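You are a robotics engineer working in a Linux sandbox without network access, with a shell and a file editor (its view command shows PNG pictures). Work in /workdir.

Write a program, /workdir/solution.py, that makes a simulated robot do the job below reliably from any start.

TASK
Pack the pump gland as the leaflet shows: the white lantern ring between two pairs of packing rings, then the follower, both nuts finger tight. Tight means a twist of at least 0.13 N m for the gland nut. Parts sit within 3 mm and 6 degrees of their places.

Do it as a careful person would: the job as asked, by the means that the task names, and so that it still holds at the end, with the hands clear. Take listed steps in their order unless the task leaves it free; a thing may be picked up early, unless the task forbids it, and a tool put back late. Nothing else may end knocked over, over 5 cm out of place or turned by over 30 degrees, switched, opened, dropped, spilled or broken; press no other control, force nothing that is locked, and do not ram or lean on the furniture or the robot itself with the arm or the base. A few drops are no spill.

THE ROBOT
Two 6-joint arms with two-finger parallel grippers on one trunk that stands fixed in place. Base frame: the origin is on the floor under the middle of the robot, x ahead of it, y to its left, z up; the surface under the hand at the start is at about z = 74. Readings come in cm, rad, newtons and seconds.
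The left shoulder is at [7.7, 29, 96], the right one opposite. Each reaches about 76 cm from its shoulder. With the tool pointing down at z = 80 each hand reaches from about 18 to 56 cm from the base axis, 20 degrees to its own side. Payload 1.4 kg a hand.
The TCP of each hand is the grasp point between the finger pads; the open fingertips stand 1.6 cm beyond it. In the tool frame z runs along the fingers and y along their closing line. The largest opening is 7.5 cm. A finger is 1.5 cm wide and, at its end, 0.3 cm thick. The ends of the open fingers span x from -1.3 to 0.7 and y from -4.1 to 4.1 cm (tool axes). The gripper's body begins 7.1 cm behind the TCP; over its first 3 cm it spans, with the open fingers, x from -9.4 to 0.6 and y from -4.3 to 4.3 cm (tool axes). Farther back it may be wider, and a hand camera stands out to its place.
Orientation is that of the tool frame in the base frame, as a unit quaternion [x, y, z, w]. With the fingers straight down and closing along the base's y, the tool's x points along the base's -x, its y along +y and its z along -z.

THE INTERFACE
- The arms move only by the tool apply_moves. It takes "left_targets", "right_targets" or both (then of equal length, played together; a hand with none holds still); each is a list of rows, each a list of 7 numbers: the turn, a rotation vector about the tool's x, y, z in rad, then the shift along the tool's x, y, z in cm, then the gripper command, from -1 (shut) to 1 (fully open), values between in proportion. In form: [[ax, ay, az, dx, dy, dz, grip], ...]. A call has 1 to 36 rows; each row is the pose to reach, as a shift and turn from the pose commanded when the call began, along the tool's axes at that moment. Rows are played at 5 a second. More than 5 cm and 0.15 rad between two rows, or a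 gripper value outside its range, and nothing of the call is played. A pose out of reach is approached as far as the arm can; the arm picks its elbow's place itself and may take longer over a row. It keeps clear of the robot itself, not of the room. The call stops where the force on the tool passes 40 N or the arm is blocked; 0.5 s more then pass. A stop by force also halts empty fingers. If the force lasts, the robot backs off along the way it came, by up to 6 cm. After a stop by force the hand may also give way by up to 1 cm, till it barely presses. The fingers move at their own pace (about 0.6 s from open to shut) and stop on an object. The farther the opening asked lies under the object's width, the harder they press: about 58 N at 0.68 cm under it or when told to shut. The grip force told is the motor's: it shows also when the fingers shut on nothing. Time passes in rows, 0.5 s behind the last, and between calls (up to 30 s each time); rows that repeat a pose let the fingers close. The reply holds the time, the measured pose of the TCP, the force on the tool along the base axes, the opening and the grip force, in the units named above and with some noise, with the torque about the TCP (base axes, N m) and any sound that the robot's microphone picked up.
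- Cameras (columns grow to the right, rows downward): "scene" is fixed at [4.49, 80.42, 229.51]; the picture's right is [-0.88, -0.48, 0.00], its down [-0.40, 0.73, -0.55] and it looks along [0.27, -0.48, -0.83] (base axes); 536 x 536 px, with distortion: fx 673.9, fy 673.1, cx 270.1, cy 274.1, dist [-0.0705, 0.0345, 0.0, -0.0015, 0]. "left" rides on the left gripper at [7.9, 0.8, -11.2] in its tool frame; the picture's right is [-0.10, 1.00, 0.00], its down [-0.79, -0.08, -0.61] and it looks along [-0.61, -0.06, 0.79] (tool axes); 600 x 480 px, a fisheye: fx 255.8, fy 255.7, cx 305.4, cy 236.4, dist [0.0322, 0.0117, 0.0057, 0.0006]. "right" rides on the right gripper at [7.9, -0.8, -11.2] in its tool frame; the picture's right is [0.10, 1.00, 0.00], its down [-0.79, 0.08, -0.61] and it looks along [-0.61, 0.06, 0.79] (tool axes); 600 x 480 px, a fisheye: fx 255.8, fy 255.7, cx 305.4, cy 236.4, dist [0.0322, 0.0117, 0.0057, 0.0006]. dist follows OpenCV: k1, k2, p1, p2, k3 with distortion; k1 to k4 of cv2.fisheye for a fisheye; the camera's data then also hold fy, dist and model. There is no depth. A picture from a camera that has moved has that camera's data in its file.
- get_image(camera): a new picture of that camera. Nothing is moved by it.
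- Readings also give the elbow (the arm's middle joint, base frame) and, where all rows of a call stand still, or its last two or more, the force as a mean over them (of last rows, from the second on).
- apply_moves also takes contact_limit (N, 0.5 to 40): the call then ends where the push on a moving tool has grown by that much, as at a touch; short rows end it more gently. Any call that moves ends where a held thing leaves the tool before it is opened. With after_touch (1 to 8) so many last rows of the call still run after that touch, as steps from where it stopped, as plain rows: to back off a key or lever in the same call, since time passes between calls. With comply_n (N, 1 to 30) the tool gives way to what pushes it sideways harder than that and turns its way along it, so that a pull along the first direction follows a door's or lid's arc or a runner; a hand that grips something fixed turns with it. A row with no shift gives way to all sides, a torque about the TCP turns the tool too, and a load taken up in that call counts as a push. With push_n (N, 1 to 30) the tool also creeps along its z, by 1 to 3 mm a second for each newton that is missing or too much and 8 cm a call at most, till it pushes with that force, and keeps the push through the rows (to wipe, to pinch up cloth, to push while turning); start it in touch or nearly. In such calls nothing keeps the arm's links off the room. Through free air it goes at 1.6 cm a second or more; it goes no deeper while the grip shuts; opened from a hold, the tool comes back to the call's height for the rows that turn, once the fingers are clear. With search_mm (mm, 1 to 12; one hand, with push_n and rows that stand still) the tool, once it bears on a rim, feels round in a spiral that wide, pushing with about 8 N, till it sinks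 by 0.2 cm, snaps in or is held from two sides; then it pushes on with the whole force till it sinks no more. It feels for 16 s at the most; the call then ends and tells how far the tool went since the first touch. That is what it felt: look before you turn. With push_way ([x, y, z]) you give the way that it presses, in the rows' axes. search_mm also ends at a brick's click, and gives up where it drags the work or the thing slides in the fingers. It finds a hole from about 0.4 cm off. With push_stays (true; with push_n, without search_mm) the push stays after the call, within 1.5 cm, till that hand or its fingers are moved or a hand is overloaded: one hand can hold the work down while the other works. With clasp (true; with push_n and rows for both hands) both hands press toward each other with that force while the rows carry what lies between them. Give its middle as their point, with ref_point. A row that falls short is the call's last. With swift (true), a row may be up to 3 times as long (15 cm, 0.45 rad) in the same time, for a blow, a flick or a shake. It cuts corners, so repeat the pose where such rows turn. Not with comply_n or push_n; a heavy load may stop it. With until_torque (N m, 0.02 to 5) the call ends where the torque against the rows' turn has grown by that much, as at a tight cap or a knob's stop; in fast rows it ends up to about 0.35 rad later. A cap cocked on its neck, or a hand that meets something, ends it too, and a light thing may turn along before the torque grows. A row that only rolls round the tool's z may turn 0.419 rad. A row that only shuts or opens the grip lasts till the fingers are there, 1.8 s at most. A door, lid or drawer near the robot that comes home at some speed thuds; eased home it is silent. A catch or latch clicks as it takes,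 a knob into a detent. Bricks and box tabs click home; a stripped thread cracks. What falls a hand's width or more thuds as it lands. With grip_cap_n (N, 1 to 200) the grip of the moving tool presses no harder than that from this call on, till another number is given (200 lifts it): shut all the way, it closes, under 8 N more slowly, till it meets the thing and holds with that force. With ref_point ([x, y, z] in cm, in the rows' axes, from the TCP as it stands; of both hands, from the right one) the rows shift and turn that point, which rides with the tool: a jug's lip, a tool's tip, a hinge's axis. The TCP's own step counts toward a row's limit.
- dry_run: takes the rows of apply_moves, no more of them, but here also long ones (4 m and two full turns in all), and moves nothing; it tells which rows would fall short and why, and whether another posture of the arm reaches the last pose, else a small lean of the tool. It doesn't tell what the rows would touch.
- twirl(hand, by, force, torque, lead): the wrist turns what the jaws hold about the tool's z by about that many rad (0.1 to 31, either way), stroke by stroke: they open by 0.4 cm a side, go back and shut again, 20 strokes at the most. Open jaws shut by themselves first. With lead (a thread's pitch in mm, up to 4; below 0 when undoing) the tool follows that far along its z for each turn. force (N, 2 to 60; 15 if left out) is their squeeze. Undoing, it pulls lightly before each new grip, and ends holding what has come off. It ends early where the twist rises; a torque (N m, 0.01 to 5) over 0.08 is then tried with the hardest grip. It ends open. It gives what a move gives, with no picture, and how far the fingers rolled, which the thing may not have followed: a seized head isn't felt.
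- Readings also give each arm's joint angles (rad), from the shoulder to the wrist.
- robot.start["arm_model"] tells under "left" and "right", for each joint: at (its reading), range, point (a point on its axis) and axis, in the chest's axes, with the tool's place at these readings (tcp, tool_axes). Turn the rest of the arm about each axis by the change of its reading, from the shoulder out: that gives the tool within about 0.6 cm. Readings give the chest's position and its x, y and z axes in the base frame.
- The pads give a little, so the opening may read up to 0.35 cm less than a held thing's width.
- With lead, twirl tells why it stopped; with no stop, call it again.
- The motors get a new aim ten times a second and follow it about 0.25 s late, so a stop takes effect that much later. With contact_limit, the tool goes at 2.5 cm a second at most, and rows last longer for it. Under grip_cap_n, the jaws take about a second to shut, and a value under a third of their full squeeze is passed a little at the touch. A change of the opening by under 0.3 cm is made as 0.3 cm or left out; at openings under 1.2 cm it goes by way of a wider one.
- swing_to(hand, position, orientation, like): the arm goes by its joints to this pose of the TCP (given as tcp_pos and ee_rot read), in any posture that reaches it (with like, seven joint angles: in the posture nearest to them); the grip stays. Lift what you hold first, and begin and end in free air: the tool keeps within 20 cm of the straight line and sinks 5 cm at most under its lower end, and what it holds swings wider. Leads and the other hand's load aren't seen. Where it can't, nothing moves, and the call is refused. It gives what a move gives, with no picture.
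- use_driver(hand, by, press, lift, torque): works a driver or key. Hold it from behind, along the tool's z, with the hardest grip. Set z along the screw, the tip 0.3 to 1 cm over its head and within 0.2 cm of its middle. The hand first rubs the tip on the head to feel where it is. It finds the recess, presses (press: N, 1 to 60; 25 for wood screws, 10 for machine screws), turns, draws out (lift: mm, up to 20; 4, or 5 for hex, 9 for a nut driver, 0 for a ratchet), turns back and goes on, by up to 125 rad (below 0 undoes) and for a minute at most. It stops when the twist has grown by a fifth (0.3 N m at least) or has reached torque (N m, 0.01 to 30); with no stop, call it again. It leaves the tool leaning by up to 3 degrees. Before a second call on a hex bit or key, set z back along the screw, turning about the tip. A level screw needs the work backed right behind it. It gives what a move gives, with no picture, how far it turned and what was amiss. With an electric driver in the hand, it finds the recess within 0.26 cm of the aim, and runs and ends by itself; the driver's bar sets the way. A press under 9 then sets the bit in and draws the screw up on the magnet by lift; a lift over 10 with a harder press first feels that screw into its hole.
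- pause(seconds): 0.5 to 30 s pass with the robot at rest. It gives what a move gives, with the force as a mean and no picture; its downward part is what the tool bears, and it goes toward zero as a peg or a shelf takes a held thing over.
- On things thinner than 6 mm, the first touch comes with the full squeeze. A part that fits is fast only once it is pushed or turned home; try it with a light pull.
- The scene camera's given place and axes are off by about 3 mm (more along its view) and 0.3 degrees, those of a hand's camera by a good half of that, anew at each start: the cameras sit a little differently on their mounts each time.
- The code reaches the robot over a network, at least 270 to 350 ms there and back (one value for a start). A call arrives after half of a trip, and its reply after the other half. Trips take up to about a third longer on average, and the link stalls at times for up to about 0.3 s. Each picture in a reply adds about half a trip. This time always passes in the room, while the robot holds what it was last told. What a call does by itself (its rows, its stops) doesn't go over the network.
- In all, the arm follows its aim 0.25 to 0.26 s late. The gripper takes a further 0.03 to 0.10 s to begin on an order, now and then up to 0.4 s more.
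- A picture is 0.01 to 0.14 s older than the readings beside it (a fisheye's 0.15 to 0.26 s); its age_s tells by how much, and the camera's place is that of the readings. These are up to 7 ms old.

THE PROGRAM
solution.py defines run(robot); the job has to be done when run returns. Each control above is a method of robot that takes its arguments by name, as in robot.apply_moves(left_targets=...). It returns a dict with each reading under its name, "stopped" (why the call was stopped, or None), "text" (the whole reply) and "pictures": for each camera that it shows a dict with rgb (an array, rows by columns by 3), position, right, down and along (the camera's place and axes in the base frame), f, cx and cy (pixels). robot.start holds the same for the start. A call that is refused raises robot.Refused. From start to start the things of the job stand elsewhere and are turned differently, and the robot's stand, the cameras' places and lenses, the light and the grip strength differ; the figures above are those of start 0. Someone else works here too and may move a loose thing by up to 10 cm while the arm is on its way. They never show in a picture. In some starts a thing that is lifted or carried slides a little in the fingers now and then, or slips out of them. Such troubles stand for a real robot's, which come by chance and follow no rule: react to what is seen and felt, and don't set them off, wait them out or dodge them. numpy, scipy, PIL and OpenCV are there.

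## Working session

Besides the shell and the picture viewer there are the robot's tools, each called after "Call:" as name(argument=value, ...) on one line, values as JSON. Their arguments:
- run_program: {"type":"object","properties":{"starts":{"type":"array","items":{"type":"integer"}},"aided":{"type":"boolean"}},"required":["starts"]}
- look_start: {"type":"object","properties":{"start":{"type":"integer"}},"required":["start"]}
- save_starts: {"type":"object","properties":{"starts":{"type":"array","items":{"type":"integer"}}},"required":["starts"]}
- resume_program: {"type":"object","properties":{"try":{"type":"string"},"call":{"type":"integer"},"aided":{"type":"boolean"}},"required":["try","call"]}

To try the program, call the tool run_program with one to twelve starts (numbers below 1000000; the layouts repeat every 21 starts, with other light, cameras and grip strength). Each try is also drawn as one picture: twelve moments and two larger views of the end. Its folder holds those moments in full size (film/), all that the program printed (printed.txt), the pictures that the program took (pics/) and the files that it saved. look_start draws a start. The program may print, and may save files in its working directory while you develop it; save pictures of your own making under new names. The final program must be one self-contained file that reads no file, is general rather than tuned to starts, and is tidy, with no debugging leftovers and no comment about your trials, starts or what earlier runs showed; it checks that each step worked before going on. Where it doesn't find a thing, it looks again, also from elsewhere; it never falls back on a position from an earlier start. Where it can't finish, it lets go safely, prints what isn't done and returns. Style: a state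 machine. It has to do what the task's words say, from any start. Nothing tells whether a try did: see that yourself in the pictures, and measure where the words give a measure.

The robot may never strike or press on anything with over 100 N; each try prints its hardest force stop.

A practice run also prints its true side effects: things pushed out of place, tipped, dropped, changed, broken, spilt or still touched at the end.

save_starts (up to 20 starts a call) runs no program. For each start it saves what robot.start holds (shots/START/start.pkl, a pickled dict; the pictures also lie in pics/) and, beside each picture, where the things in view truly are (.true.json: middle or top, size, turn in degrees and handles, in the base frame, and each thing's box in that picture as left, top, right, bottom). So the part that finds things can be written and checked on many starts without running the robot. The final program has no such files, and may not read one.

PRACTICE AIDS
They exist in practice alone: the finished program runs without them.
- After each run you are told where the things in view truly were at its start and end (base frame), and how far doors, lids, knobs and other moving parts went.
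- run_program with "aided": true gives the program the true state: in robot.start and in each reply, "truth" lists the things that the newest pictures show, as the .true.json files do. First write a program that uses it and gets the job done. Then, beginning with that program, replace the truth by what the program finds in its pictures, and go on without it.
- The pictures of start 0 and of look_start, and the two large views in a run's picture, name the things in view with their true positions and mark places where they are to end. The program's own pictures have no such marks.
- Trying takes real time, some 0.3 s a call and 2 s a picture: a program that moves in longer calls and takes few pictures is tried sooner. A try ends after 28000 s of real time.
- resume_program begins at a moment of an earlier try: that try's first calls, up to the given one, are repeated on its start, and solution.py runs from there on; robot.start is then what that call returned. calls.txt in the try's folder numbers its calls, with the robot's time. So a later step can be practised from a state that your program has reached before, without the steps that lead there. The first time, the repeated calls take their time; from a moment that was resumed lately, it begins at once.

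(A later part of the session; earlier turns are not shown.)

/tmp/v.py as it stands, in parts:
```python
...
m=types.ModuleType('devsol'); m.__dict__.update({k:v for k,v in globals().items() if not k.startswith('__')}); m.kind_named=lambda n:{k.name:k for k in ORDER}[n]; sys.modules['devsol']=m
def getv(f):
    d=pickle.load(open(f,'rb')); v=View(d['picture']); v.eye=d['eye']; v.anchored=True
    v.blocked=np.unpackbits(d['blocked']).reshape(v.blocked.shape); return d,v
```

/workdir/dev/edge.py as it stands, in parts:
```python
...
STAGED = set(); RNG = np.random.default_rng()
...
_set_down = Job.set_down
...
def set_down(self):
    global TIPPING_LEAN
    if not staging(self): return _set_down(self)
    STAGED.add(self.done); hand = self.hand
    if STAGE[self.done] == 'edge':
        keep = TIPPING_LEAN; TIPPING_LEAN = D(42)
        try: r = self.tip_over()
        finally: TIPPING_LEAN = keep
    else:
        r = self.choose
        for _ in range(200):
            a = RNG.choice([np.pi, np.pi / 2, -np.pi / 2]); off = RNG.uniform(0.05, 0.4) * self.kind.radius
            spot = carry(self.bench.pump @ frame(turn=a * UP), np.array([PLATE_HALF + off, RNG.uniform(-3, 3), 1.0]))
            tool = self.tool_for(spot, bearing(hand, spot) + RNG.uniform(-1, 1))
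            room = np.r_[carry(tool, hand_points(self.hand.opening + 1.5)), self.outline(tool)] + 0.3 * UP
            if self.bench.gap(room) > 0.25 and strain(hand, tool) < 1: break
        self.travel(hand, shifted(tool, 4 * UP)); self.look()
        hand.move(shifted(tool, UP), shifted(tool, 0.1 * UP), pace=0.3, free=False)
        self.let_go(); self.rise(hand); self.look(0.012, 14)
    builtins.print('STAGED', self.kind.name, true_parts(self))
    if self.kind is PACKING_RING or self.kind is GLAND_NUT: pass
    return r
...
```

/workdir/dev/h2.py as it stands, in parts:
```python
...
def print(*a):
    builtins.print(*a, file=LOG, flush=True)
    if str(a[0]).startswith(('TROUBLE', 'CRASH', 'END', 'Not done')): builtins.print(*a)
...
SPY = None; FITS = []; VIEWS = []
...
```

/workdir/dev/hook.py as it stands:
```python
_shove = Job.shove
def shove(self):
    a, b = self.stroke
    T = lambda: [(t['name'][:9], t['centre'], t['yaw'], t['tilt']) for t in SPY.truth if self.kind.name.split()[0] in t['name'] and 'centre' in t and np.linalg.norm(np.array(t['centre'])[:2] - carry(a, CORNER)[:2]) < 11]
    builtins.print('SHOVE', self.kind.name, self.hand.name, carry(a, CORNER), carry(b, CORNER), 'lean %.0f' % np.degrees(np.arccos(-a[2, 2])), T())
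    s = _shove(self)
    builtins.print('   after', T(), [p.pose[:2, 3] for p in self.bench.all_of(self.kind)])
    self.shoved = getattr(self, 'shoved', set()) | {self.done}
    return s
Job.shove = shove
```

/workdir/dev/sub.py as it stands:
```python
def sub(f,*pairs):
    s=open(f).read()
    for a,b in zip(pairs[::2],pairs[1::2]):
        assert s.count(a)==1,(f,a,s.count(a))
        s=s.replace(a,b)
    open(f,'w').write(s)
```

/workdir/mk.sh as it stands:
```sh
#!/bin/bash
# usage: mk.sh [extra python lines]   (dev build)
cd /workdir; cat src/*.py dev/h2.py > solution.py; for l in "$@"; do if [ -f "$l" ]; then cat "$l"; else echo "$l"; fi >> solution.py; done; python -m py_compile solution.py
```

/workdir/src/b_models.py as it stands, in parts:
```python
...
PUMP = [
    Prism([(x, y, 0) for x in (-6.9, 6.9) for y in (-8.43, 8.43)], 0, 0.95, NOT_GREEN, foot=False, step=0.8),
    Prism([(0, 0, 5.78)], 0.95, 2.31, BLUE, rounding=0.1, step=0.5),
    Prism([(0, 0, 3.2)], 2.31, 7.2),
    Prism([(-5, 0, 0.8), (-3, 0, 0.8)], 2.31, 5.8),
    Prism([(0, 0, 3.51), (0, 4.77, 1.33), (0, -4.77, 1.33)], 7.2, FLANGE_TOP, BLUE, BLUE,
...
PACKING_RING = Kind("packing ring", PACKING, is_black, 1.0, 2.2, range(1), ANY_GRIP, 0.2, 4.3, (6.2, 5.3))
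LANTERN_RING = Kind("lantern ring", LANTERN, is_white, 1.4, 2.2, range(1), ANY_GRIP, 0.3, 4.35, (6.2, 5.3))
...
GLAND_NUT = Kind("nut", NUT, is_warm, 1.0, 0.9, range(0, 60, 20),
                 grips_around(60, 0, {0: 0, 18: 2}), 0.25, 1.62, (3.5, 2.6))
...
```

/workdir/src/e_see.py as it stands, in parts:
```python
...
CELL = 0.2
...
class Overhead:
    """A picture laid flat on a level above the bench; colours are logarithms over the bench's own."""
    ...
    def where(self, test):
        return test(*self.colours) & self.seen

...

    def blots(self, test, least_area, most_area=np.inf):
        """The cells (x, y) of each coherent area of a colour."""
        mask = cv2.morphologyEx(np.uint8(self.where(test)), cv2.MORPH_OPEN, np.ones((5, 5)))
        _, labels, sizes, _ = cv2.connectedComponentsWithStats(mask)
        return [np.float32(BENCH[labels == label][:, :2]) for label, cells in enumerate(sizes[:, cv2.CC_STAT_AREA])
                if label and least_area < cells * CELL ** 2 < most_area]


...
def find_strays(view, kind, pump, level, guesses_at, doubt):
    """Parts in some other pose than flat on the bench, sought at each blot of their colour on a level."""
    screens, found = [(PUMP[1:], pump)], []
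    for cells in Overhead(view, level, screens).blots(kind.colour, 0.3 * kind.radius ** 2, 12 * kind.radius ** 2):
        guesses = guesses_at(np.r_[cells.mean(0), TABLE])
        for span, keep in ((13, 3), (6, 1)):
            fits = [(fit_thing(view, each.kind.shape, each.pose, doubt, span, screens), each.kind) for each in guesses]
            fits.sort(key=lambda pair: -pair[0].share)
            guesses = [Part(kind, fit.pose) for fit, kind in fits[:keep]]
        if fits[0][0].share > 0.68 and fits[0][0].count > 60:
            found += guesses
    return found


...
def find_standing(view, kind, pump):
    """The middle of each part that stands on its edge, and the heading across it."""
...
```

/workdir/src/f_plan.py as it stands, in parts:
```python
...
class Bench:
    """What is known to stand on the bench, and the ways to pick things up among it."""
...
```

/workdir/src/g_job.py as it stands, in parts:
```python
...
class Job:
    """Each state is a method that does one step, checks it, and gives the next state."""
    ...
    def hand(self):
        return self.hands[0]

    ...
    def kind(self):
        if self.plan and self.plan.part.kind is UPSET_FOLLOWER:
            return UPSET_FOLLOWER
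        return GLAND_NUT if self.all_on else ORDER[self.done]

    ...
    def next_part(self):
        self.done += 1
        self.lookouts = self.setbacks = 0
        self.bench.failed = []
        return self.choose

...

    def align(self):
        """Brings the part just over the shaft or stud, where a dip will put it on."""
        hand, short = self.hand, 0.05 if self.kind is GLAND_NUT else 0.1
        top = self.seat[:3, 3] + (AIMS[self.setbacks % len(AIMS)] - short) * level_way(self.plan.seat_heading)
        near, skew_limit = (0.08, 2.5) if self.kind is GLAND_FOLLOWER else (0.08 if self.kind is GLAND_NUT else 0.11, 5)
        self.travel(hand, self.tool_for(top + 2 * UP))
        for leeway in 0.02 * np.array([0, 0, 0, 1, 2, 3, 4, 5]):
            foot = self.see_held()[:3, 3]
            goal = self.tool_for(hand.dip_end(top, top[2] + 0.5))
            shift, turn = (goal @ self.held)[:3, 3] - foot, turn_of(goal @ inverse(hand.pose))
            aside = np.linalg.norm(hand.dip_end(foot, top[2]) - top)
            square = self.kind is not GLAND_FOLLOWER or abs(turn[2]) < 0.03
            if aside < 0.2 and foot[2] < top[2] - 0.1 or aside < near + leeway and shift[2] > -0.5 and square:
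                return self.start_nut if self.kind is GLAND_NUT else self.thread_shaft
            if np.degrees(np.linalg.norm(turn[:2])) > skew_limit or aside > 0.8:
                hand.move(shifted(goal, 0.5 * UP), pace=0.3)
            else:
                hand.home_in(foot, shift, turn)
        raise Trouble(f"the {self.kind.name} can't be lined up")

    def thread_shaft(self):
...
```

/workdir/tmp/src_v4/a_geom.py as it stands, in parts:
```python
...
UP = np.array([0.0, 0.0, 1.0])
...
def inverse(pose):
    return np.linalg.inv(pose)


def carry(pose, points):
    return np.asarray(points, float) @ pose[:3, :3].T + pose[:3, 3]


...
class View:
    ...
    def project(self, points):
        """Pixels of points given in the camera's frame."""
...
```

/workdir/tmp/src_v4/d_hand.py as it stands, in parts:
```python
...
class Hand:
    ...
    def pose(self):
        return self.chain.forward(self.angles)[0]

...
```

```bash
cd /workdir && python - <<'E'
exec(open('dev/sub.py').read())
sub('dev/edge.py', "np.array([PLATE_HALF + off, RNG.uniform(-3, 3), 1.0])", "np.array([(6.9 if a == np.pi else 8.43) + off, RNG.uniform(-3, 3), 1.0])")
open('dev/edge.py','a').write('''
def align(self):
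    builtins.print('REGRIPPED', self.kind.name, 'call', SPY.n)
    _set_down(self); later = [d for d in STAGE if d > self.done]
    if not later: return None
    self.next_part(); self.done = later[0]
    return self.choose
Job.align = align
_begin = Job.begin
def begin(self):
    self.done = min(STAGE); return _begin(self)
Job.begin = begin
_give_up = Job.give_up
def give_up(self):
    builtins.print('GAVE UP', self.kind.name, 'call', SPY.n); later = [d for d in STAGE if d > self.done]
    if not later: return None
    self.next_part(); self.done = later[0]
    return self.choose
Job.give_up = give_up
''')
E
./mk.sh dev/hook.py dev/edge.py "STAGE={2:'edge',6:'edge'}"
```

```text
(no output)
```

Call:
run_program(starts=[1,2,5,7], aided=true)

```text
start 1: the program ran to its end; ended at 301 s after 128 calls; force stops 0; side effects: none; picture: runs/045_start1/film.png
truly, at the start (base frame, cm): packing ring middle [46.4, 2.6, 74.5], turned -64.0 degrees; packing ring middle [43.0, 10.2, 74.5], turned -92.0 degrees; lantern ring middle [57.3, 14.7, 74.7], turned -71.0 degrees; packing ring middle [64.5, 12.5, 74.5], turned -74.0 degrees; packing ring middle [49.1, 21.6, 74.5], turned -57.0 degrees; gland follower middle [58.0, -32.4, 75.3], turned -116.0 degrees; gland nut middle [45.9, -23.5, 74.5], turned -65.0 degrees; gland nut middle [40.0, -39.8, 74.5], turned -52.0 degrees
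truly, at the end (base frame, cm): packing ring middle [46.4, 2.6, 74.5], turned -64.0 degrees; packing ring middle [43.0, 10.2, 74.5], turned -92.0 degrees; lantern ring middle [37.8, -9.6, 74.7], turned 73.0 degrees; packing ring middle [64.5, 12.5, 74.5], turned -74.0 degrees; packing ring middle [49.1, 21.6, 74.5], turned -57.0 degrees; gland follower middle [58.0, -32.4, 75.3], turned -116.0 degrees; gland nut middle [35.3, -3.8, 74.9], turned 54.0 degrees; gland nut middle [42.5, -5.6, 74.5], turned 34.0 degrees; leaflet middle [79.0, -19.7, 87.3], turned -78.0 degrees
STAGED lantern ring [([38.6, -4.6, 76.2], 122.0, 90)]
SHOVE lantern ring right [42.01 -1.6  77.3 ] [35.82 -6.67 77.3 ] lean 20 [('lantern r', [38.6, -4.6, 76.2], 122.0, 90)]
   after [('lantern r', [37.3, -5.6, 74.7], 84.0, 180)] [array([37.42, -5.98])]
REGRIPPED lantern ring call 84
STAGED nut [([35.3, -3.8, 74.9], 54.0, 90), ([40.0, -39.8, 74.5], -52.0, 0)]
REGRIPPED nut call 122
END done 6 t 300.9 pump (array([ 54.2 , -10.32]), np.float64(0.2))

start 2: the program ran to its end; ended at 308 s after 129 calls; force stops 0; side effects: none; picture: runs/045_start2/film.png
truly, at the start (base frame, cm): packing ring middle [39.6, -3.4, 74.5], turned -97.0 degrees; packing ring middle [46.0, 18.5, 74.5], turned -60.0 degrees; lantern ring middle [55.7, 16.6, 74.7], turned -104.0 degrees; packing ring middle [62.3, 4.6, 74.5], turned -69.0 degrees; packing ring middle [53.4, 27.2, 74.5], turned -68.0 degrees; gland follower middle [60.2, -34.1, 75.3], turned -41.0 degrees; gland nut middle [38.3, -18.5, 74.5], turned -127.0 degrees; gland nut middle [45.2, -36.1, 74.5], turned -105.0 degrees
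truly, at the end (base frame, cm): packing ring middle [39.6, -3.4, 74.5], turned -97.0 degrees; packing ring middle [46.0, 18.5, 74.5], turned -60.0 degrees; lantern ring middle [38.0, -11.3, 74.7], turned 100.0 degrees; packing ring middle [62.3, 4.6, 74.5], turned -69.0 degrees; packing ring middle [53.4, 27.2, 74.5], turned -68.0 degrees; gland follower middle [60.2, -34.1, 75.3], turned -41.0 degrees; gland nut middle [42.3, 0.5, 74.5], turned -141.0 degrees; gland nut middle [36.6, -1.0, 74.5], turned 88.0 degrees; leaflet middle [84.7, -8.8, 87.3], turned -89.0 degrees
STAGED lantern ring [([35.5, -6.5, 76.2], 117.0, 90)]
SHOVE lantern ring right [38.72 -5.49 77.3 ] [31.65 -9.25 77.3 ] lean 20 [('lantern r', [35.5, -6.5, 76.2], 117.0, 90)]
   after [('lantern r', [33.6, -8.4, 74.7], 116.0, 180)] [array([33.41, -9.19]), array([77.18, -0.31])]
REGRIPPED lantern ring call 85
STAGED nut [([38.3, -18.5, 74.5], -127.0, 0), ([36.6, -1.0, 74.5], 88.0, 0)]
REGRIPPED nut call 123
END done 6 t 307.9 pump (array([ 53.95, -10.5 ]), np.float64(1.1))

start 5: the program ran to its end; ended at 322 s after 135 calls; force stops 0; side effects: none; picture: runs/045_start5/film.png
truly, at the start (base frame, cm): packing ring middle [43.3, 7.0, 74.5], turned -100.0 degrees; packing ring middle [35.6, 14.0, 74.5], turned -89.0 degrees; lantern ring middle [54.1, 4.3, 74.7], turned -99.0 degrees; packing ring middle [51.6, 14.5, 74.5], turned -54.0 degrees; packing ring middle [45.8, 23.0, 74.5], turned -98.0 degrees; gland follower middle [56.7, -26.0, 75.3], turned -42.0 degrees; gland nut middle [46.8, -24.4, 74.5], turned -52.0 degrees; gland nut middle [42.5, -34.7, 74.5], turned -59.0 degrees
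truly, at the end (base frame, cm): packing ring middle [43.3, 7.0, 74.5], turned -100.0 degrees; packing ring middle [35.6, 14.0, 74.5], turned -89.0 degrees; lantern ring middle [38.0, -9.5, 74.7], turned 87.0 degrees; packing ring middle [51.6, 14.5, 74.5], turned -54.0 degrees; packing ring middle [45.8, 23.0, 74.5], turned -98.0 degrees; gland follower middle [56.7, -26.0, 75.3], turned -42.0 degrees; gland nut middle [42.3, -5.7, 74.5], turned -27.0 degrees; gland nut middle [34.5, -6.9, 74.8], turned 52.0 degrees; leaflet middle [82.0, 0.0, 87.3], turned -84.0 degrees
STAGED lantern ring [([38.7, -4.7, 76.2], 122.0, 90)]
SHOVE lantern ring left [42.17 -2.84 77.3 ] [35.31 -6.95 77.3 ] lean 20 [('lantern r', [38.7, -4.7, 76.2], 122.0, 90)]
   after [('lantern r', [36.2, -5.1, 74.7], 99.0, 180)] [array([36.52, -5.26])]
REGRIPPED lantern ring call 89
STAGED nut [([46.8, -24.4, 74.5], -52.0, 0), ([34.5, -6.9, 74.8], 52.0, 90)]
REGRIPPED nut call 129
END done 6 t 321.4 pump (array([ 54.33, -10.36]), np.float64(-0.6))

start 7: the program ran to its end; ended at 329 s after 139 calls; force stops 0; side effects: none; picture: runs/045_start7/film.png
truly, at the start (base frame, cm): packing ring middle [41.9, 3.4, 74.5], turned -54.0 degrees; packing ring middle [44.7, 20.3, 74.5], turned -107.0 degrees; lantern ring middle [52.1, 2.0, 74.7], turned -76.0 degrees; packing ring middle [59.7, 11.2, 74.5], turned -111.0 degrees; packing ring middle [59.7, 27.6, 74.5], turned -115.0 degrees; gland follower middle [55.7, -33.2, 75.3], turned -103.0 degrees; gland nut middle [41.6, -31.0, 74.5], turned -95.0 degrees; gland nut middle [34.8, -34.7, 74.5], turned -95.0 degrees
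truly, at the end (base frame, cm): packing ring middle [41.9, 3.4, 74.5], turned -54.0 degrees; packing ring middle [44.7, 20.3, 74.5], turned -107.0 degrees; lantern ring middle [37.8, -10.4, 74.7], turned 57.0 degrees; packing ring middle [59.7, 11.2, 74.5], turned -111.0 degrees; packing ring middle [59.7, 27.6, 74.5], turned -115.0 degrees; gland follower middle [55.7, -33.2, 75.3], turned -103.0 degrees; gland nut middle [42.3, -8.5, 74.5], turned -29.0 degrees; gland nut middle [35.4, -5.0, 74.8], turned -127.0 degrees; leaflet middle [79.2, 1.3, 87.3], turned -88.0 degrees
STAGED lantern ring [([39.0, -5.8, 76.2], 122.0, 90)]
SHOVE lantern ring left [42.52 -3.72 77.3 ] [35.64 -7.79 77.3 ] lean 20 [('lantern r', [39.0, -5.8, 76.2], 122.0, 90)]
   after [('lantern r', [37.8, -6.5, 74.7], 54.0, 180)] [array([37.9 , -6.33])]
REGRIPPED lantern ring call 90
STAGED nut [([41.6, -31.0, 74.5], -95.0, 0), ([35.4, -5.0, 74.8], -127.0, 90)]
REGRIPPED nut call 133
END done 6 t 328.6 pump (array([54.18, -9.79]), np.float64(-0.2))
```

```bash
cd /workdir && cat >> dev/edge.py <<'E'
HOME = {}
_all_of = Bench.all_of
def all_of(self, kind):
    parts = _all_of(self, kind); job = SPY.job
    if job.done in STAGED and kind in (GLAND_NUT, PACKING_RING):
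        parts = [p for p in parts if np.linalg.norm(p.pose[:2, 3] - HOME[job.done]) < 10]
    return parts
Bench.all_of = all_of
_let_go = Job.let_go
def let_go(self, *a):
    if self.held is not None and self.done not in HOME: HOME[self.done] = (self.hand.pose @ self.held)[:2, 3]
    return _let_go(self, *a)
Job.let_go = let_go
E
./mk.sh dev/hook.py dev/edge.py "STAGE={0:'edge',6:'edge'}"
```

```text
(no output)
```

Call:
run_program(starts=[1,5,7,9], aided=true)

```text
start 1: the program ran to its end; ended at 394 s after 160 calls; force stops 0; side effects: none; picture: runs/046_start1/film.png
truly, at the start (base frame, cm): packing ring middle [46.4, 2.6, 74.5], turned -64.0 degrees; packing ring middle [43.0, 10.2, 74.5], turned -92.0 degrees; lantern ring middle [57.3, 14.7, 74.7], turned -71.0 degrees; packing ring middle [64.5, 12.5, 74.5], turned -74.0 degrees; packing ring middle [49.1, 21.6, 74.5], turned -57.0 degrees; gland follower middle [58.0, -32.4, 75.3], turned -116.0 degrees; gland nut middle [45.9, -23.5, 74.5], turned -65.0 degrees; gland nut middle [40.0, -39.8, 74.5], turned -52.0 degrees
truly, at the end (base frame, cm): 
STAGED packing ring [([46.4, 2.6, 74.5], -64.0, 0), ([39.1, -5.1, 76.2], 122.0, 90), ([64.5, 12.5, 74.5], -74.0, 0), ([49.1, 21.6, 74.5], -57.0, 0)]
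REGRIPPED packing ring call 45
STAGED nut [([34.6, -7.0, 74.8], 50.0, 90), ([40.0, -39.8, 74.5], -52.0, 0)]
SHOVE nut left [38.11 -9.31 75.35] [31.59 -4.67 75.35] lean 35 [('gland nut', [34.6, -7.0, 74.8], 50.0, 90)]
   after [('gland nut', [32.6, -6.8, 74.8], 95.0, 90)] []
SHOVE nut right [ 37.18 -38.25  75.35] [ 43.71 -42.87  75.35] lean 20 [('gland nut', [40.0, -39.8, 74.5], -52.0, 0)]
   after [('gland nut', [40.0, -39.8, 74.5], -52.0, 0)] []
SHOVE nut left [36.94 -6.13 75.35] [29.09 -7.68 75.35] lean 49 [('gland nut', [32.6, -6.8, 74.8], 95.0, 90)]
   after [('gland nut', [30.7, -7.4, 74.5], 173.0, 180)] [array([30.88, -7.92])]
REGRIPPED nut call 154
END done 6 t 394.1 pump (array([ 54.24, -10.29]), np.float64(0.0))

start 5: the program ran to its end; ended at 455 s after 184 calls; force stops 0; side effects: none; picture: runs/046_start5/film.png
truly, at the start (base frame, cm): packing ring middle [43.3, 7.0, 74.5], turned -100.0 degrees; packing ring middle [35.6, 14.0, 74.5], turned -89.0 degrees; lantern ring middle [54.1, 4.3, 74.7], turned -99.0 degrees; packing ring middle [51.6, 14.5, 74.5], turned -54.0 degrees; packing ring middle [45.8, 23.0, 74.5], turned -98.0 degrees; gland follower middle [56.7, -26.0, 75.3], turned -42.0 degrees; gland nut middle [46.8, -24.4, 74.5], turned -52.0 degrees; gland nut middle [42.5, -34.7, 74.5], turned -59.0 degrees
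truly, at the end (base frame, cm): 
STAGED packing ring [([43.3, 7.0, 74.5], -100.0, 0), ([38.7, -4.4, 76.2], -59.0, 90), ([51.6, 14.5, 74.5], -54.0, 0), ([45.8, 23.0, 74.5], -98.0, 0)]
SHOVE packing ring right [43.36  6.58 74.27] [37.64  0.98 74.27] lean 35 [('packing r', [43.3, 7.0, 74.5], -100.0, 0)]
   after [('packing r', [38.7, 2.3, 74.5], -103.0, 0)] [array([38.87,  1.94])]
REGRIPPED packing ring call 52
STAGED nut [([46.8, -24.4, 74.5], -52.0, 0), ([39.0, -0.7, 74.8], 55.0, 90)]
SHOVE nut left [42.54 -3.36 75.35] [35.93  1.16 75.35] lean 20 [('gland nut', [39.0, -0.7, 74.8], 55.0, 90)]
   after [('gland nut', [35.4, 0.9, 74.8], 84.0, 90)] []
SHOVE nut right [ 49.55 -24.52  75.35] [ 43.17 -25.04  75.35] lean 35 [('gland nut', [46.8, -24.4, 74.5], -52.0, 0)]
   after [('gland nut', [44.7, -23.9, 74.5], -63.0, 0)] []
SHOVE nut left [39.52  0.33 75.35] [31.52  0.3  75.35] lean 35 [('gland nut', [35.4, 0.9, 74.8], 84.0, 90)]
   after [('gland nut', [32.9, 0.8, 74.8], 91.0, 90)] []
SHOVE nut left [35.27  0.1  75.35] [28.91  0.82 75.35] lean 35 [('gland nut', [32.9, 0.8, 74.8], 91.0, 90)]
   after [('gland nut', [31.4, 0.7, 74.5], 31.0, 180)] [array([31.55,  0.17])]
REGRIPPED nut call 177
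END done 6 t 454.9 pump (array([ 54.22, -10.43]), np.float64(-0.5))

start 7: the program ran to its end; ended at 327 s after 139 calls; force stops 0; side effects: none; picture: runs/046_start7/film.png
truly, at the start (base frame, cm): packing ring middle [41.9, 3.4, 74.5], turned -54.0 degrees; packing ring middle [44.7, 20.3, 74.5], turned -107.0 degrees; lantern ring middle [52.1, 2.0, 74.7], turned -76.0 degrees; packing ring middle [59.7, 11.2, 74.5], turned -111.0 degrees; packing ring middle [59.7, 27.6, 74.5], turned -115.0 degrees; gland follower middle [55.7, -33.2, 75.3], turned -103.0 degrees; gland nut middle [41.6, -31.0, 74.5], turned -95.0 degrees; gland nut middle [34.8, -34.7, 74.5], turned -95.0 degrees
truly, at the end (base frame, cm): packing ring middle [38.0, -10.0, 74.5], turned -66.0 degrees; packing ring middle [40.3, -4.8, 74.5], turned 60.0 degrees; lantern ring middle [52.1, 2.0, 74.7], turned -76.0 degrees; packing ring middle [59.7, 11.2, 74.5], turned -111.0 degrees; packing ring middle [59.7, 27.6, 74.5], turned -115.0 degrees; gland follower middle [55.7, -33.2, 75.3], turned -103.0 degrees; gland nut middle [41.6, -31.0, 74.5], turned -95.0 degrees; gland nut middle [42.9, -5.9, 75.0], turned -29.0 degrees; leaflet middle [79.2, 1.3, 87.3], turned -88.0 degrees
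STAGED packing ring [([41.9, 3.4, 74.5], -54.0, 0), ([39.3, -5.8, 76.2], 121.0, 90), ([59.7, 11.2, 74.5], -111.0, 0), ([59.7, 27.6, 74.5], -115.0, 0)]
REGRIPPED packing ring call 44
STAGED nut [([41.6, -31.0, 74.5], -95.0, 0), ([38.7, -1.5, 74.8], 58.0, 90)]
SHOVE nut left [42.75 -2.97 75.35] [35.46  0.32 75.35] lean 20 [('gland nut', [38.7, -1.5, 74.8], 58.0, 90)]
   after [('gland nut', [34.7, 0.4, 74.5], 5.0, 180)] [array([35.06,  0.49])]
REGRIPPED nut call 133
END done 6 t 326.6 pump (array([54.18, -9.86]), np.float64(-0.4))

start 9: the program ran to its end; ended at 1202 s after 408 calls; force stops 0; side effects: none; picture: runs/046_start9/film.png
truly, at the start (base frame, cm): packing ring middle [45.9, 11.8, 74.5], turned -99.0 degrees; packing ring middle [46.0, 21.5, 74.5], turned -75.0 degrees; lantern ring middle [48.6, 3.1, 74.7], turned -71.0 degrees; packing ring middle [68.4, 10.6, 74.5], turned -106.0 degrees; packing ring middle [59.9, 13.8, 74.5], turned -66.0 degrees; gland follower middle [55.8, -21.9, 75.3], turned -108.0 degrees; gland nut middle [43.1, -19.4, 74.5], turned -96.0 degrees; gland nut middle [54.8, -32.7, 74.5], turned -78.0 degrees
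truly, at the end (base frame, cm): packing ring middle [24.0, 12.6, 74.5], turned -138.0 degrees; packing ring middle [38.9, -5.4, 76.2], turned 122.0 degrees; lantern ring middle [48.6, 3.1, 74.7], turned -71.0 degrees; packing ring middle [34.5, 21.1, 74.5], turned -108.0 degrees; packing ring middle [25.6, 16.7, 74.5], turned -87.0 degrees; gland follower middle [55.8, -21.9, 75.3], turned -108.0 degrees; gland nut middle [27.9, -21.7, 74.9], turned 115.0 degrees; gland nut middle [54.8, -32.7, 74.5], turned -78.0 degrees
HOVE packing ring left [56.18 15.09 74.24] [48.51 17.37 74.24] lean 35 [('packing r', [56.0, 14.8, 74.5], -94.0, 0)]
   after [('packing r', [49.7, 16.1, 74.5], -102.0, 0)] []
SHOVE packing ring right [24.53  5.83 74.33] [20.83 -1.26 74.33] lean 20 [('packing r', [24.5, 5.6, 74.5], -130.0, 0), ('packing r', [25.4, 15.5, 74.5], -83.0, 0)]
   after [('packing r', [24.5, 5.6, 74.5], -130.0, 0), ('packing r', [25.4, 15.5, 74.5], -83.0, 0)] []
SHOVE packing ring left [25.07  6.46 74.45] [23.85 14.36 74.45] lean 20 [('packing r', [24.5, 5.6, 74.5], -130.0, 0), ('packing r', [25.4, 15.5, 74.5], -83.0, 0)]
   after [('packing r', [24.0, 12.6, 74.5], -138.0, 0), ('packing r', [25.6, 16.7, 74.5], -87.0, 0)] []
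SHOVE packing ring right [50.24 16.21 74.2 ] [43.4  12.06 74.2 ] lean 49 [('packing r', [49.7, 16.1, 74.5], -102.0, 0)]
   after [('packing r', [44.6, 12.2, 74.5], -110.0, 0)] []
SHOVE packing ring left [44.82 12.59 74.35] [37.52 15.86 74.35] lean 20 [('packing r', [44.6, 12.2, 74.5], -110.0, 0)]
   after [('packing r', [38.7, 15.0, 74.5], -108.0, 0)] []
SHOVE packing ring left [38.96 15.57 74.39] [34.24 22.02 74.39] lean 20 [('packing r', [38.7, 15.0, 74.5], -108.0, 0)]
   after [('packing r', [34.5, 21.1, 74.5], -108.0, 0)] []
GAVE UP packing ring call 249
STAGED nut [([35.8, -12.8, 74.9], -161.0, 90), ([54.8, -32.7, 74.5], -78.0, 0)]
SHOVE nut left [38.37 -9.1  75.35] [ 33.74 -15.63  75.35] lean 35 [('gland nut', [35.8, -12.8, 74.9], -161.0, 90)]
   after [('gland nut', [33.8, -14.0, 74.9], 174.0, 90)] []
SHOVE nut right [ 51.52 -32.6   75.35] [ 59.52 -32.84  75.35] lean 35 [('gland nut', [54.8, -32.7, 74.5], -78.0, 0)]
   after [('gland nut', [54.8, -32.7, 74.5], -78.0, 0)] []
SHOVE nut left [34.82 -9.43 75.35] [ 33.16 -17.26  75.35] lean 35 [('gland nut', [33.8, -14.0, 74.9], 174.0, 90)]
   after [('gland nut', [33.3, -15.2, 74.9], 157.0, 90)] []
SHOVE nut right [ 35.32 -11.58  75.35] [ 31.52 -18.62  75.35] lean 20 [('gland nut', [33.3, -15.2, 74.9], 157.0, 90)]
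   after [('gland nut', [30.9, -19.1, 74.9], 149.0, 90)] []
SHOVE nut left [ 33.17 -15.07  75.35] [ 28.81 -21.78  75.35] lean 35 [('gland nut', [30.9, -19.1, 74.9], 149.0, 90)]
   after [('gland nut', [27.9, -21.7, 74.9], 115.0, 90)] []
SHOVE nut left [ 26.86 -25.17  75.35] [ 29.4  -17.58  75.35] lean 49 [('gland nut', [27.9, -21.7, 74.9], 115.0, 90)]
   after [('gland nut', [27.9, -21.7, 74.9], 115.0, 90)] []
GAVE UP nut call 408
END done 6 t 1201.8 pump (array([54.38, -9.75]), np.float64(-0.9))
```

```bash
cd /workdir && cat /tmp/v.py; grep -E '^== (search|shove)' runs/046_start9/dev.txt | head -30 | awk '{printf "%s %s| ", $2,$6}'; ls runs/046_start9 | grep -E '^v_' | head -60 | tr '\n' ' '; sed -n 1,9p src/b_models.py; sed -n 23,58p src/b_models.py
```

```text
exec(open('/workdir/dev/lib.py').read())
import types
m=types.ModuleType('devsol'); m.__dict__.update({k:v for k,v in globals().items() if not k.startswith('__')}); m.kind_named=lambda n:{k.name:k for k in ORDER}[n]; sys.modules['devsol']=m
def getv(f):
    d=pickle.load(open(f,'rb')); v=View(d['picture']); v.eye=d['eye']; v.anchored=True
    v.blocked=np.unpackbits(d['blocked']).reshape(v.blocked.shape); return d,v
search 31| shove 35| search 41| shove 45| search 51| shove 55| search 61| shove 65| search 71| shove 75| search 81| shove 85| search 91| search 95| shove 99| search 105| shove 109| search 115| shove 119| search 125| shove 129| search 135| shove 139| search 145| shove 149| search 156| shove 160| search 166| search 170| shove 174| v_003.pkl v_007.pkl v_009.pkl v_012.pkl v_014.pkl v_018.pkl v_020.pkl v_024.pkl v_031.pkl v_035.pkl v_037.pkl v_041.pkl v_045.pkl v_047.pkl v_051.pkl v_055.pkl v_057.pkl v_061.pkl v_065.pkl v_067.pkl v_071.pkl v_075.pkl v_077.pkl v_081.pkl v_085.pkl v_087.pkl v_091.pkl v_095.pkl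 v_099.pkl v_101.pkl v_105.pkl v_109.pkl v_111.pkl v_115.pkl v_119.pkl v_121.pkl v_125.pkl v_129.pkl v_131.pkl v_135.pkl v_139.pkl v_141.pkl v_145.pkl v_149.pkl v_151.pkl v_156.pkl v_160.pkl v_162.pkl v_166.pkl v_170.pkl v_174.pkl v_176.pkl v_180.pkl v_184.pkl v_188.pkl v_190.pkl v_194.pkl v_198.pkl v_200.pkl v_205.pkl 

# ------------------------------------------------------- the things of the job
# Each shape has its origin in the middle of its foot; lengths are in cm.

TABLE = 74.0
STUD_Y, STUD_TOP, SHAFT_TOP, FLANGE_TOP = 4.8, 11.24, 11.71, 8.31
STACK_TOP, FOLLOWER_NECK = 7.8, 1.63

NECK, OVAL = [(0, 0, 2.172)], [(0, 0, 2.555), (0, STUD_Y, 1.195), (0, -STUD_Y, 1.195)]
STUD_HOLES = [(0, STUD_Y, 0.557), (0, -STUD_Y, 0.557)]
FOLLOWER = [
    Prism(NECK, 0, FOLLOWER_NECK, WARM, rounding=0.15, step=0.25),
    Prism(OVAL, FOLLOWER_NECK, 2.54, WARM, WARM, [(0, 0, 1.277)] + STUD_HOLES, WARM, rounding=0.01, step=0.25),
]
FOLLOWER_NECK_UP = [
    Prism(OVAL, 0, 2.54 - FOLLOWER_NECK, WARM, WARM, STUD_HOLES, WARM, rounding=0.01, foot=False, step=0.25),
    Prism(NECK, 2.54 - FOLLOWER_NECK, 2.54, ANY, rounding=0.15, foot=False, step=0.25),
]
HEXAGON = [(0.908 * np.cos(a), 0.908 * np.sin(a), 0.05) for a in np.arange(6) * np.pi / 3]
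NUT, NUT_OVER_FOLLOWER = ([Prism(HEXAGON, 0.06, 0.94, mix, ANY, [(0, 0, 0.44)], WARM, step=0.1)] for mix in (WARM, ANY))

# The shaft's sides at the mouth of the bore, seen along x. A ring that hangs there hides them.
FREE_SHAFT = [Wire([([(-0.1, 1.255 * side, z) for z in (8.0, 8.9)], (0, side, 0)) for side in (-1, 1)], ANY, 0.06)]


# Colour tests, on the logarithms of red, green and blue over the bench's own.
def is_bench(r, g, b):
    return (np.abs(r - g) < 0.15) & (np.abs(b - g) < 0.2)


def is_blue(r, g, b):
    return (b - r > 0.45) & (b - g > 0.35)


def is_black(r, g, b):
    return (r - g > 0.13) & (g < -0.3) & (r - b < 0.5)


def is_white(r, g, b):
    return (r > 0.35) & (r - g > 0.15) & (r - b < 0.55)


def is_warm(r, g, b):
    return r - b > 0.6
```

```bash
cd /workdir && cat > /tmp/t1.py <<'E'
exec(open('/tmp/v.py').read())
import glob,re
run=sys.argv[1]; kind=dict(p=PACKING_RING,n=GLAND_NUT,l=LANTERN_RING)[sys.argv[2]]; true=np.array(eval(sys.argv[3])); lo,hi=map(int,sys.argv[4:6])
tiles=[]
for f in sorted(glob.glob(run+'/v_*.pkl')):
    n=int(f[-7:-4])
    if not lo<=n<=hi: continue
    d,v=getv(f)
    if d['state']!='search': continue
    pump=d['extra']['pump']; screens=[(PUMP[1:],pump)]
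    bl=[(c.mean(0).round(1),round(len(c)*CELL**2,1)) for c in Overhead(v,1.5*kind.radius,screens).blots(kind.colour,0.1) if np.linalg.norm(c.mean(0)-true[:2])<5]
    st=[(m[:2].round(1),round(np.degrees(h))) for m,h in find_standing(v,kind,pump)]
    print(n,d['extra']['hand'],v.eye[:3,3].round(),bl,st)
    u=v.project(carry(inverse(v.eye),true[None]))[0].astype(int)
    im=np.pad(v.rgb,((60,60),(60,60),(0,0)))[np.clip(u[1],0,479)+20:np.clip(u[1],0,479)+100,np.clip(u[0],0,599)+20:np.clip(u[0],0,599)+100]
    tiles.append(cv2.resize((255*(im[...,::-1]/255)**.7).astype(np.uint8),None,fx=3,fy=3,interpolation=cv2.INTER_CUBIC))
tiles=tiles[:8]+[tiles[0]*0]*(8-len(tiles))
cv2.imwrite('/workdir/tmp/t1.png',np.vstack([np.hstack(tiles[:4]),np.hstack(tiles[4:8])]))
E
python /tmp/t1.py runs/046_start9 p '[38.9,-5.4,76.2]' 30 100
```

```text
35 right [ 31. -23. 105.] [] []
45 left [ 32.  14. 105.] [] [(array([ 69. , -10.3]), 43), (array([66.4, -8.6]), 43)]
55 right [ 21. -29. 107.] [] [(array([ 50.6, -18.7]), -85), (array([81.4, 43.2]), 107)]
65 left [ 22.  13. 107.] [] [(array([50.8, -0.6]), 81)]
75 right [ 43. -38. 102.] [] []
85 left [ 44.  21. 103.] [(array([39.6, -6.2], dtype=float32), 1.0)] []
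95 right [ 33. -40. 105.] [] [(array([ 56.8, -16.6]), 134)]
99 left [ 33.  31. 105.] [] [(array([ 69.3, -24.3]), -143), (array([ 68.9, -10.9]), -136)]
```

View /workdir/tmp/t1.png

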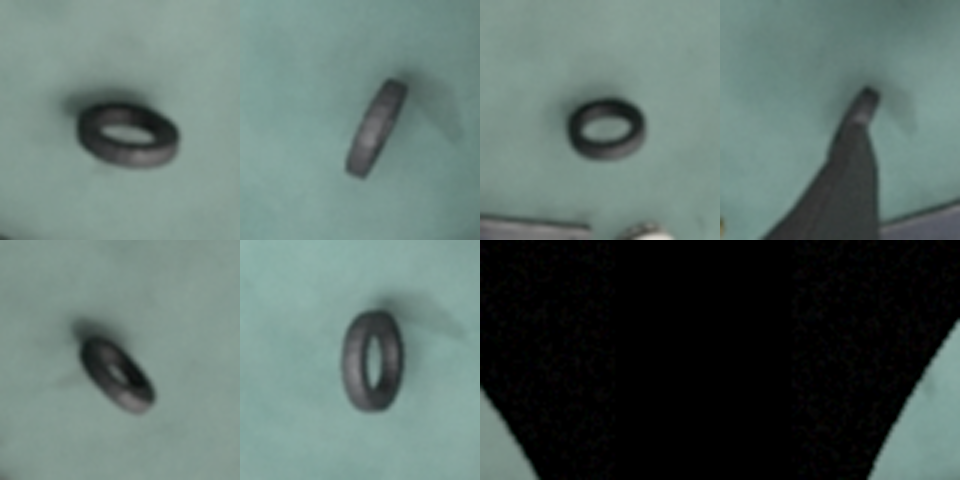

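```bash
cd /workdir && python - <<'E'
exec(open('dev/sub.py').read())
sub('src/e_see.py', '''    def blots(self, test, least_area, most_area=np.inf):
        """The cells (x, y) of each coherent area of a colour."""
        mask = cv2.morphologyEx(np.uint8(self.where(test)), cv2.MORPH_OPEN, np.ones((5, 5)))''', '''    def blots(self, test, least_area, most_area=np.inf, grain=5):
        """The cells (x, y) of each coherent area of a colour that is so many cells wide at least."""
        mask = cv2.morphologyEx(np.uint8(self.where(test)), cv2.MORPH_OPEN, np.ones((grain, grain)))''',
'''    for cells in Overhead(view, level, screens).blots(kind.colour, 0.3 * kind.radius ** 2, 12 * kind.radius ** 2):''',
'''    for cells in Overhead(view, level, screens).blots(kind.colour, 0.3 * kind.radius ** 2, 12 * kind.radius ** 2, 2):''')
E
cat > /tmp/t2.py <<'E'
exec(open('/tmp/v.py').read())
import glob,re,time
run=sys.argv[1]; name=sys.argv[2]; kind=dict(packing=PACKING_RING,nut=GLAND_NUT,lantern=LANTERN_RING)[name]; lo,hi=map(int,sys.argv[3:5])
_ft=fit_thing; LAST=[]
def fit_thing(*a):
    f=_ft(*a); LAST.append(f); return f
for f in sorted(glob.glob(run+'/v_*.pkl')):
    n=int(f[-7:-4])
    if not lo<=n<=hi: continue
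    d,v=getv(f)
    if d['state']!='search': continue
    pump=d['extra']['pump']; LAST.clear(); t0=time.time()
    st=find_standing(v,kind,pump)
    T=[(t['centre'],t['yaw']%180) for t in d['truth'] if name in t['name'] and 'centre' in t and 45<t['tilt']<135]
    out=[]
    for m,h in st:
        f=min(LAST[::-1],key=lambda f:round(np.linalg.norm(carry(f.pose,kind.height/2*UP)[:2]-m[:2]),4))
        out.append('%s %d %.2f/%d z%.1f tilt%d'%(m[:2].round(1),np.degrees(h)%180,f.share,f.count,carry(f.pose,kind.height/2*UP)[2],np.degrees(np.arccos(f.pose[2,2]))))
    print(n,T,'|',' ; '.join(out),'%.0fs'%(time.time()-t0))
E
python /tmp/t2.py runs/046_start9 packing 30 100
```

```text
35 [([38.9, -5.4, 76.2], 122.0)] | [39.4 -4.6] 30 1.00/97 z75.8 tilt88 ; [46. 11.] 67 0.89/100 z75.5 tilt107 3s
45 [([38.9, -5.4, 76.2], 122.0)] | [66.8 -8.8] 53 0.76/72 z77.0 tilt106 ; [39.4 -5.2] 32 1.00/72 z76.1 tilt89 ; [67. 11.] 175 0.98/84 z75.9 tilt105 ; [59.7 14. ] 0 0.99/103 z75.0 tilt88 3s
55 [([38.9, -5.4, 76.2], 122.0)] | [ 50.8 -18.6] 95 0.79/72 z75.8 tilt114 ; [39.6 -4.6] 30 1.00/104 z75.5 tilt87 ; [34.7 11.1] 71 0.76/99 z75.5 tilt110 ; [81.4 43.2] 106 0.75/72 z77.1 tilt97 ; [81.9 47.1] 18 0.69/101 z77.2 tilt114 3s
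65 [([38.9, -5.4, 76.2], 122.0)] | [51.6 -0.4] 81 0.74/72 z76.2 tilt118 ; [82.3 44.2] 81 0.68/72 z77.3 tilt95 2s
75 [([38.9, -5.4, 76.2], 122.0)] | [39.3 -4.5] 30 0.91/86 z75.9 tilt87 3s
85 [([38.9, -5.4, 76.2], 122.0)] | [39.3 -5.3] 32 1.00/95 z76.0 tilt88 ; [68.3 11.1] 158 0.98/105 z75.0 tilt89 ; [60.1 14.1] 157 1.00/107 z74.8 tilt65 2s
95 [([38.9, -5.4, 76.2], 122.0)] |  1s
99 [([38.9, -5.4, 76.2], 122.0)] | [67.4 11.6] 150 0.94/99 z75.6 tilt111 ; [53.9 16. ] 144 1.00/103 z75.0 tilt84 2s
```

```bash
cd /workdir && (python /tmp/t2.py runs/045_start1 lantern 30 70 > /tmp/o1 & python /tmp/t2.py runs/045_start7 lantern 30 75 > /tmp/o2 & python /tmp/t2.py runs/046_start9 nut 280 410 > /tmp/o3 & python /tmp/t2.py runs/046_start5 nut 85 170 > /tmp/o4; wait; cat /tmp/o[1-4] | cut -c1-230)
```

```text
35 [([38.6, -4.6, 76.2], 122.0)] | [38.6 -5.1] 32 0.80/119 z76.4 tilt87 0s
39 [([38.6, -4.6, 76.2], 122.0)] | [38.8 -5.3] 31 0.76/119 z75.8 tilt94 1s
43 [([38.6, -4.6, 76.2], 122.0)] | [38.5 -5. ] 15 0.73/119 z75.4 tilt99 1s
49 [([38.6, -4.6, 76.2], 122.0)] |  1s
53 [([38.6, -4.6, 76.2], 122.0)] | [38.7 -4.8] 32 0.84/119 z76.1 tilt90 1s
57 [([38.6, -4.6, 76.2], 122.0)] | [38.8 -4.8] 30 0.85/119 z76.2 tilt93 1s
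61 [([38.6, -4.6, 76.2], 122.0)] |  1s
65 [([38.6, -4.6, 76.2], 122.0)] |  0s
69 [([38.6, -4.6, 76.2], 122.0)] | [39.  -4.1] 38 0.72/119 z75.4 tilt93 1s
35 [([39.0, -5.8, 76.2], 122.0)] | [39.2 -5.5] 32 0.69/119 z76.1 tilt87 2s
39 [([39.0, -5.8, 76.2], 122.0)] | [39.3 -5.8] 31 0.71/119 z75.9 tilt89 ; [70.8 21.7] 97 0.72/119 z75.7 tilt88 1s
43 [([39.0, -5.8, 76.2], 122.0)] |  1s
47 [([39.0, -5.8, 76.2], 122.0)] |  1s
51 [([39.0, -5.8, 76.2], 122.0)] | [39.1 -5.4] 30 0.75/119 z76.1 tilt89 1s
55 [([39.0, -5.8, 76.2], 122.0)] | [39.2 -5.5] 32 0.83/119 z76.4 tilt91 1s
59 [([39.0, -5.8, 76.2], 122.0)] |  0s
63 [([39.0, -5.8, 76.2], 122.0)] |  0s
67 [([39.0, -5.8, 76.2], 122.0)] |  2s
71 [([39.0, -5.8, 76.2], 122.0)] | [39.2 -5.9] 30 0.76/119 z75.8 tilt92 1s
280 [([35.8, -12.8, 74.9], 19.0)] | [ 36.2 -12.8] 117 0.73/128 z74.6 tilt95 2s
284 [([35.8, -12.8, 74.9], 19.0)] | [ 55.6 -32.7] 172 0.70/128 z74.3 tilt86 ; [ 35.9 -12.3] 113 0.81/129 z74.8 tilt72 3s
288 [([35.8, -12.8, 74.9], 19.0)] | [ 36.  -12.2] 158 0.76/128 z74.9 tilt92 1s
292 [([35.8, -12.8, 74.9], 19.0)] | [ 55.4 -32.4] 170 0.71/129 z73.8 tilt60 1s
296 [([35.8, -12.8, 74.9], 19.0)] | [ 36.2 -12.4] 42 0.77/129 z75.0 tilt99 1s
300 [([35.8, -12.8, 74.9], 19.0)] | [ 55.1 -32.5] 34 0.70/128 z74.4 tilt101 0s
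304 [([35.8, -12.8, 74.9], 19.0)] |  0s
308 [([35.8, -12.8, 74.9], 19.0)] |  1s
312 [([35.8, -12.8, 74.9], 19.0)] | [ 36.2 -12.5] 54 0.74/129 z74.8 tilt80 1s
322 [([33.8, -14.0, 74.9], 174.0)] | [ 55.8 -32.7] 178 0.73/128 z74.4 tilt94 1s
332 [([33.8, -14.0, 74.9], 174.0)] | [ 34.  -13.3] 77 0.78/129 z75.0 tilt95 0s
342 [([33.3, -15.2, 74.9], 157.0)] | [ 55.3 -32.4] 173 0.68/129 z74.0 tilt61 ; [ 33.5 -14.9] 61 0.71/129 z75.1 tilt91 1s
352 [([30.9, -19.1, 74.9], 149.0)] | [ 31.3 -18.4] 70 0.85/128 z75.1 tilt62 1s
358 [([30.9, -19.1, 74.9], 149.0)] |  0s
362 [([30.9, -19.1, 74.9], 149.0)] |  0s
366 [([30.9, -19.1, 74.9], 149.0)] |  1s
370 [([30.9, -19.1, 74.9], 149.0)] |  1s
374 [([30.9, -19.1, 74.9], 149.0)] | [ 54.9 -32.6] 32 0.69/119 z75.0 tilt99 ; [ 31.  -18.6] 68 0.77/128 z74.7 tilt108 1s
378 [([30.9, -19.1, 74.9], 149.0)] | [ 31.1 -18.6] 56 0.84/129 z74.9 tilt95 0s
388 [([27.9, -21.7, 74.9], 115.0)] | [ 55.4 -32.4] 42 0.70/128 z73.8 tilt60 0s
392 [([27.9, -21.7, 74.9], 115.0)] | [ 28.3 -21.4] 68 0.78/128 z74.9 tilt65 1s
404 [([27.9, -21.7, 74.9], 115.0)] | [ 54.9 -32.6] 170 0.68/129 z74.6 tilt98 0s
408 [([27.9, -21.7, 74.9], 115.0)] |  0s
85 [([39.0, -0.7, 74.8], 55.0)] | [ 47.5 -24.9] 8 0.73/128 z73.8 tilt64 ; [79.5 -8.8] 19 0.69/128 z76.3 tilt70 ; [39.1 -0.9] 151 0.81/129 z74.9 tilt80 3s
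89 [([39.0, -0.7, 74.8], 55.0)] | [39.4 -1.2] 144 0.70/128 z74.3 tilt94 2s
93 [([39.0, -0.7, 74.8], 55.0)] | [ 47.3 -24.7] 3 0.74/129 z74.1 tilt79 ; [39.1 -0.9] 145 0.74/129 z74.8 tilt86 2s
97 [([39.0, -0.7, 74.8], 55.0)] |  2s
101 [([39.0, -0.7, 74.8], 55.0)] | [39.4 -0.9] 15 0.73/128 z75.0 tilt77 1s
105 [([39.0, -0.7, 74.8], 55.0)] | [ 80.1 -13.7] 55 0.74/128 z75.5 tilt93 ; [39.5 -0.8] 151 0.74/129 z75.1 tilt75 1s
109 [([39.0, -0.7, 74.8], 55.0)] |  1s
113 [([39.0, -0.7, 74.8], 55.0)] | [ 80.4 -13.9] 55 0.84/128 z75.8 tilt96 1s
117 [([39.0, -0.7, 74.8], 55.0)] | [39.1 -1. ] 151 0.78/129 z74.9 tilt80 1s
121 [([39.0, -0.7, 74.8], 55.0)] |  1s
131 [([35.4, 0.9, 74.8], 84.0)] | [ 47.3 -24.8] 177 0.71/129 z74.1 tilt81 ; [35.5  0.5] 159 0.80/128 z75.0 tilt81 1s
141 [([35.4, 0.9, 74.8], 84.0)] | [35.7  0.3] 0 0.76/128 z74.4 tilt92 1s
152 [([32.9, 0.8, 74.8], 91.0)] | [33.1  0.6] 8 0.79/128 z74.9 tilt88 1s
156 [([32.9, 0.8, 74.8], 91.0)] | [ 80.  -13.6] 59 0.81/128 z75.5 tilt100 ; [33.1  0.4] 173 0.82/129 z74.8 tilt99 1s
```

```bash
cd /workdir && cat >> dev/edge.py <<'E'
_drags = Bench.drags
def drags(self, hand, part):
    if SPY.job.done in HOME and np.linalg.norm(part.pose[:2, 3] - HOME[SPY.job.done]) > 10: return []
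    return _drags(self, hand, part)
Bench.drags = drags
E
sed -i 's/- HOME\[job.done\]) < 10\]/- HOME[job.done]) < 10 or not any(np.linalg.norm(p.pose[:2, 3] - o) < 2.5 for o in OTHERS)]/; s/- HOME\[job.done\]) < 10 or not/- HOME[job.done]) < 0 or not/' dev/edge.py
python - <<'E'
exec(open('dev/sub.py').read())
sub('dev/edge.py', "    STAGED.add(self.done); hand = self.hand", "    STAGED.add(self.done); hand = self.hand; OTHERS.extend(p.pose[:2, 3].copy() for p in self.bench.all_of(self.kind))",
"HOME = {}", "HOME = {}; OTHERS = []",
"    if SPY.job.done in HOME and np.linalg.norm(part.pose[:2, 3] - HOME[SPY.job.done]) > 10: return []", "    if any(np.linalg.norm(part.pose[:2, 3] - o) < 2.5 for o in OTHERS): return []")
E
./mk.sh dev/hook.py dev/edge.py "STAGE={0:'plate',2:'plate',5:'plate',6:'plate'}"
```

```text
(no output)
```

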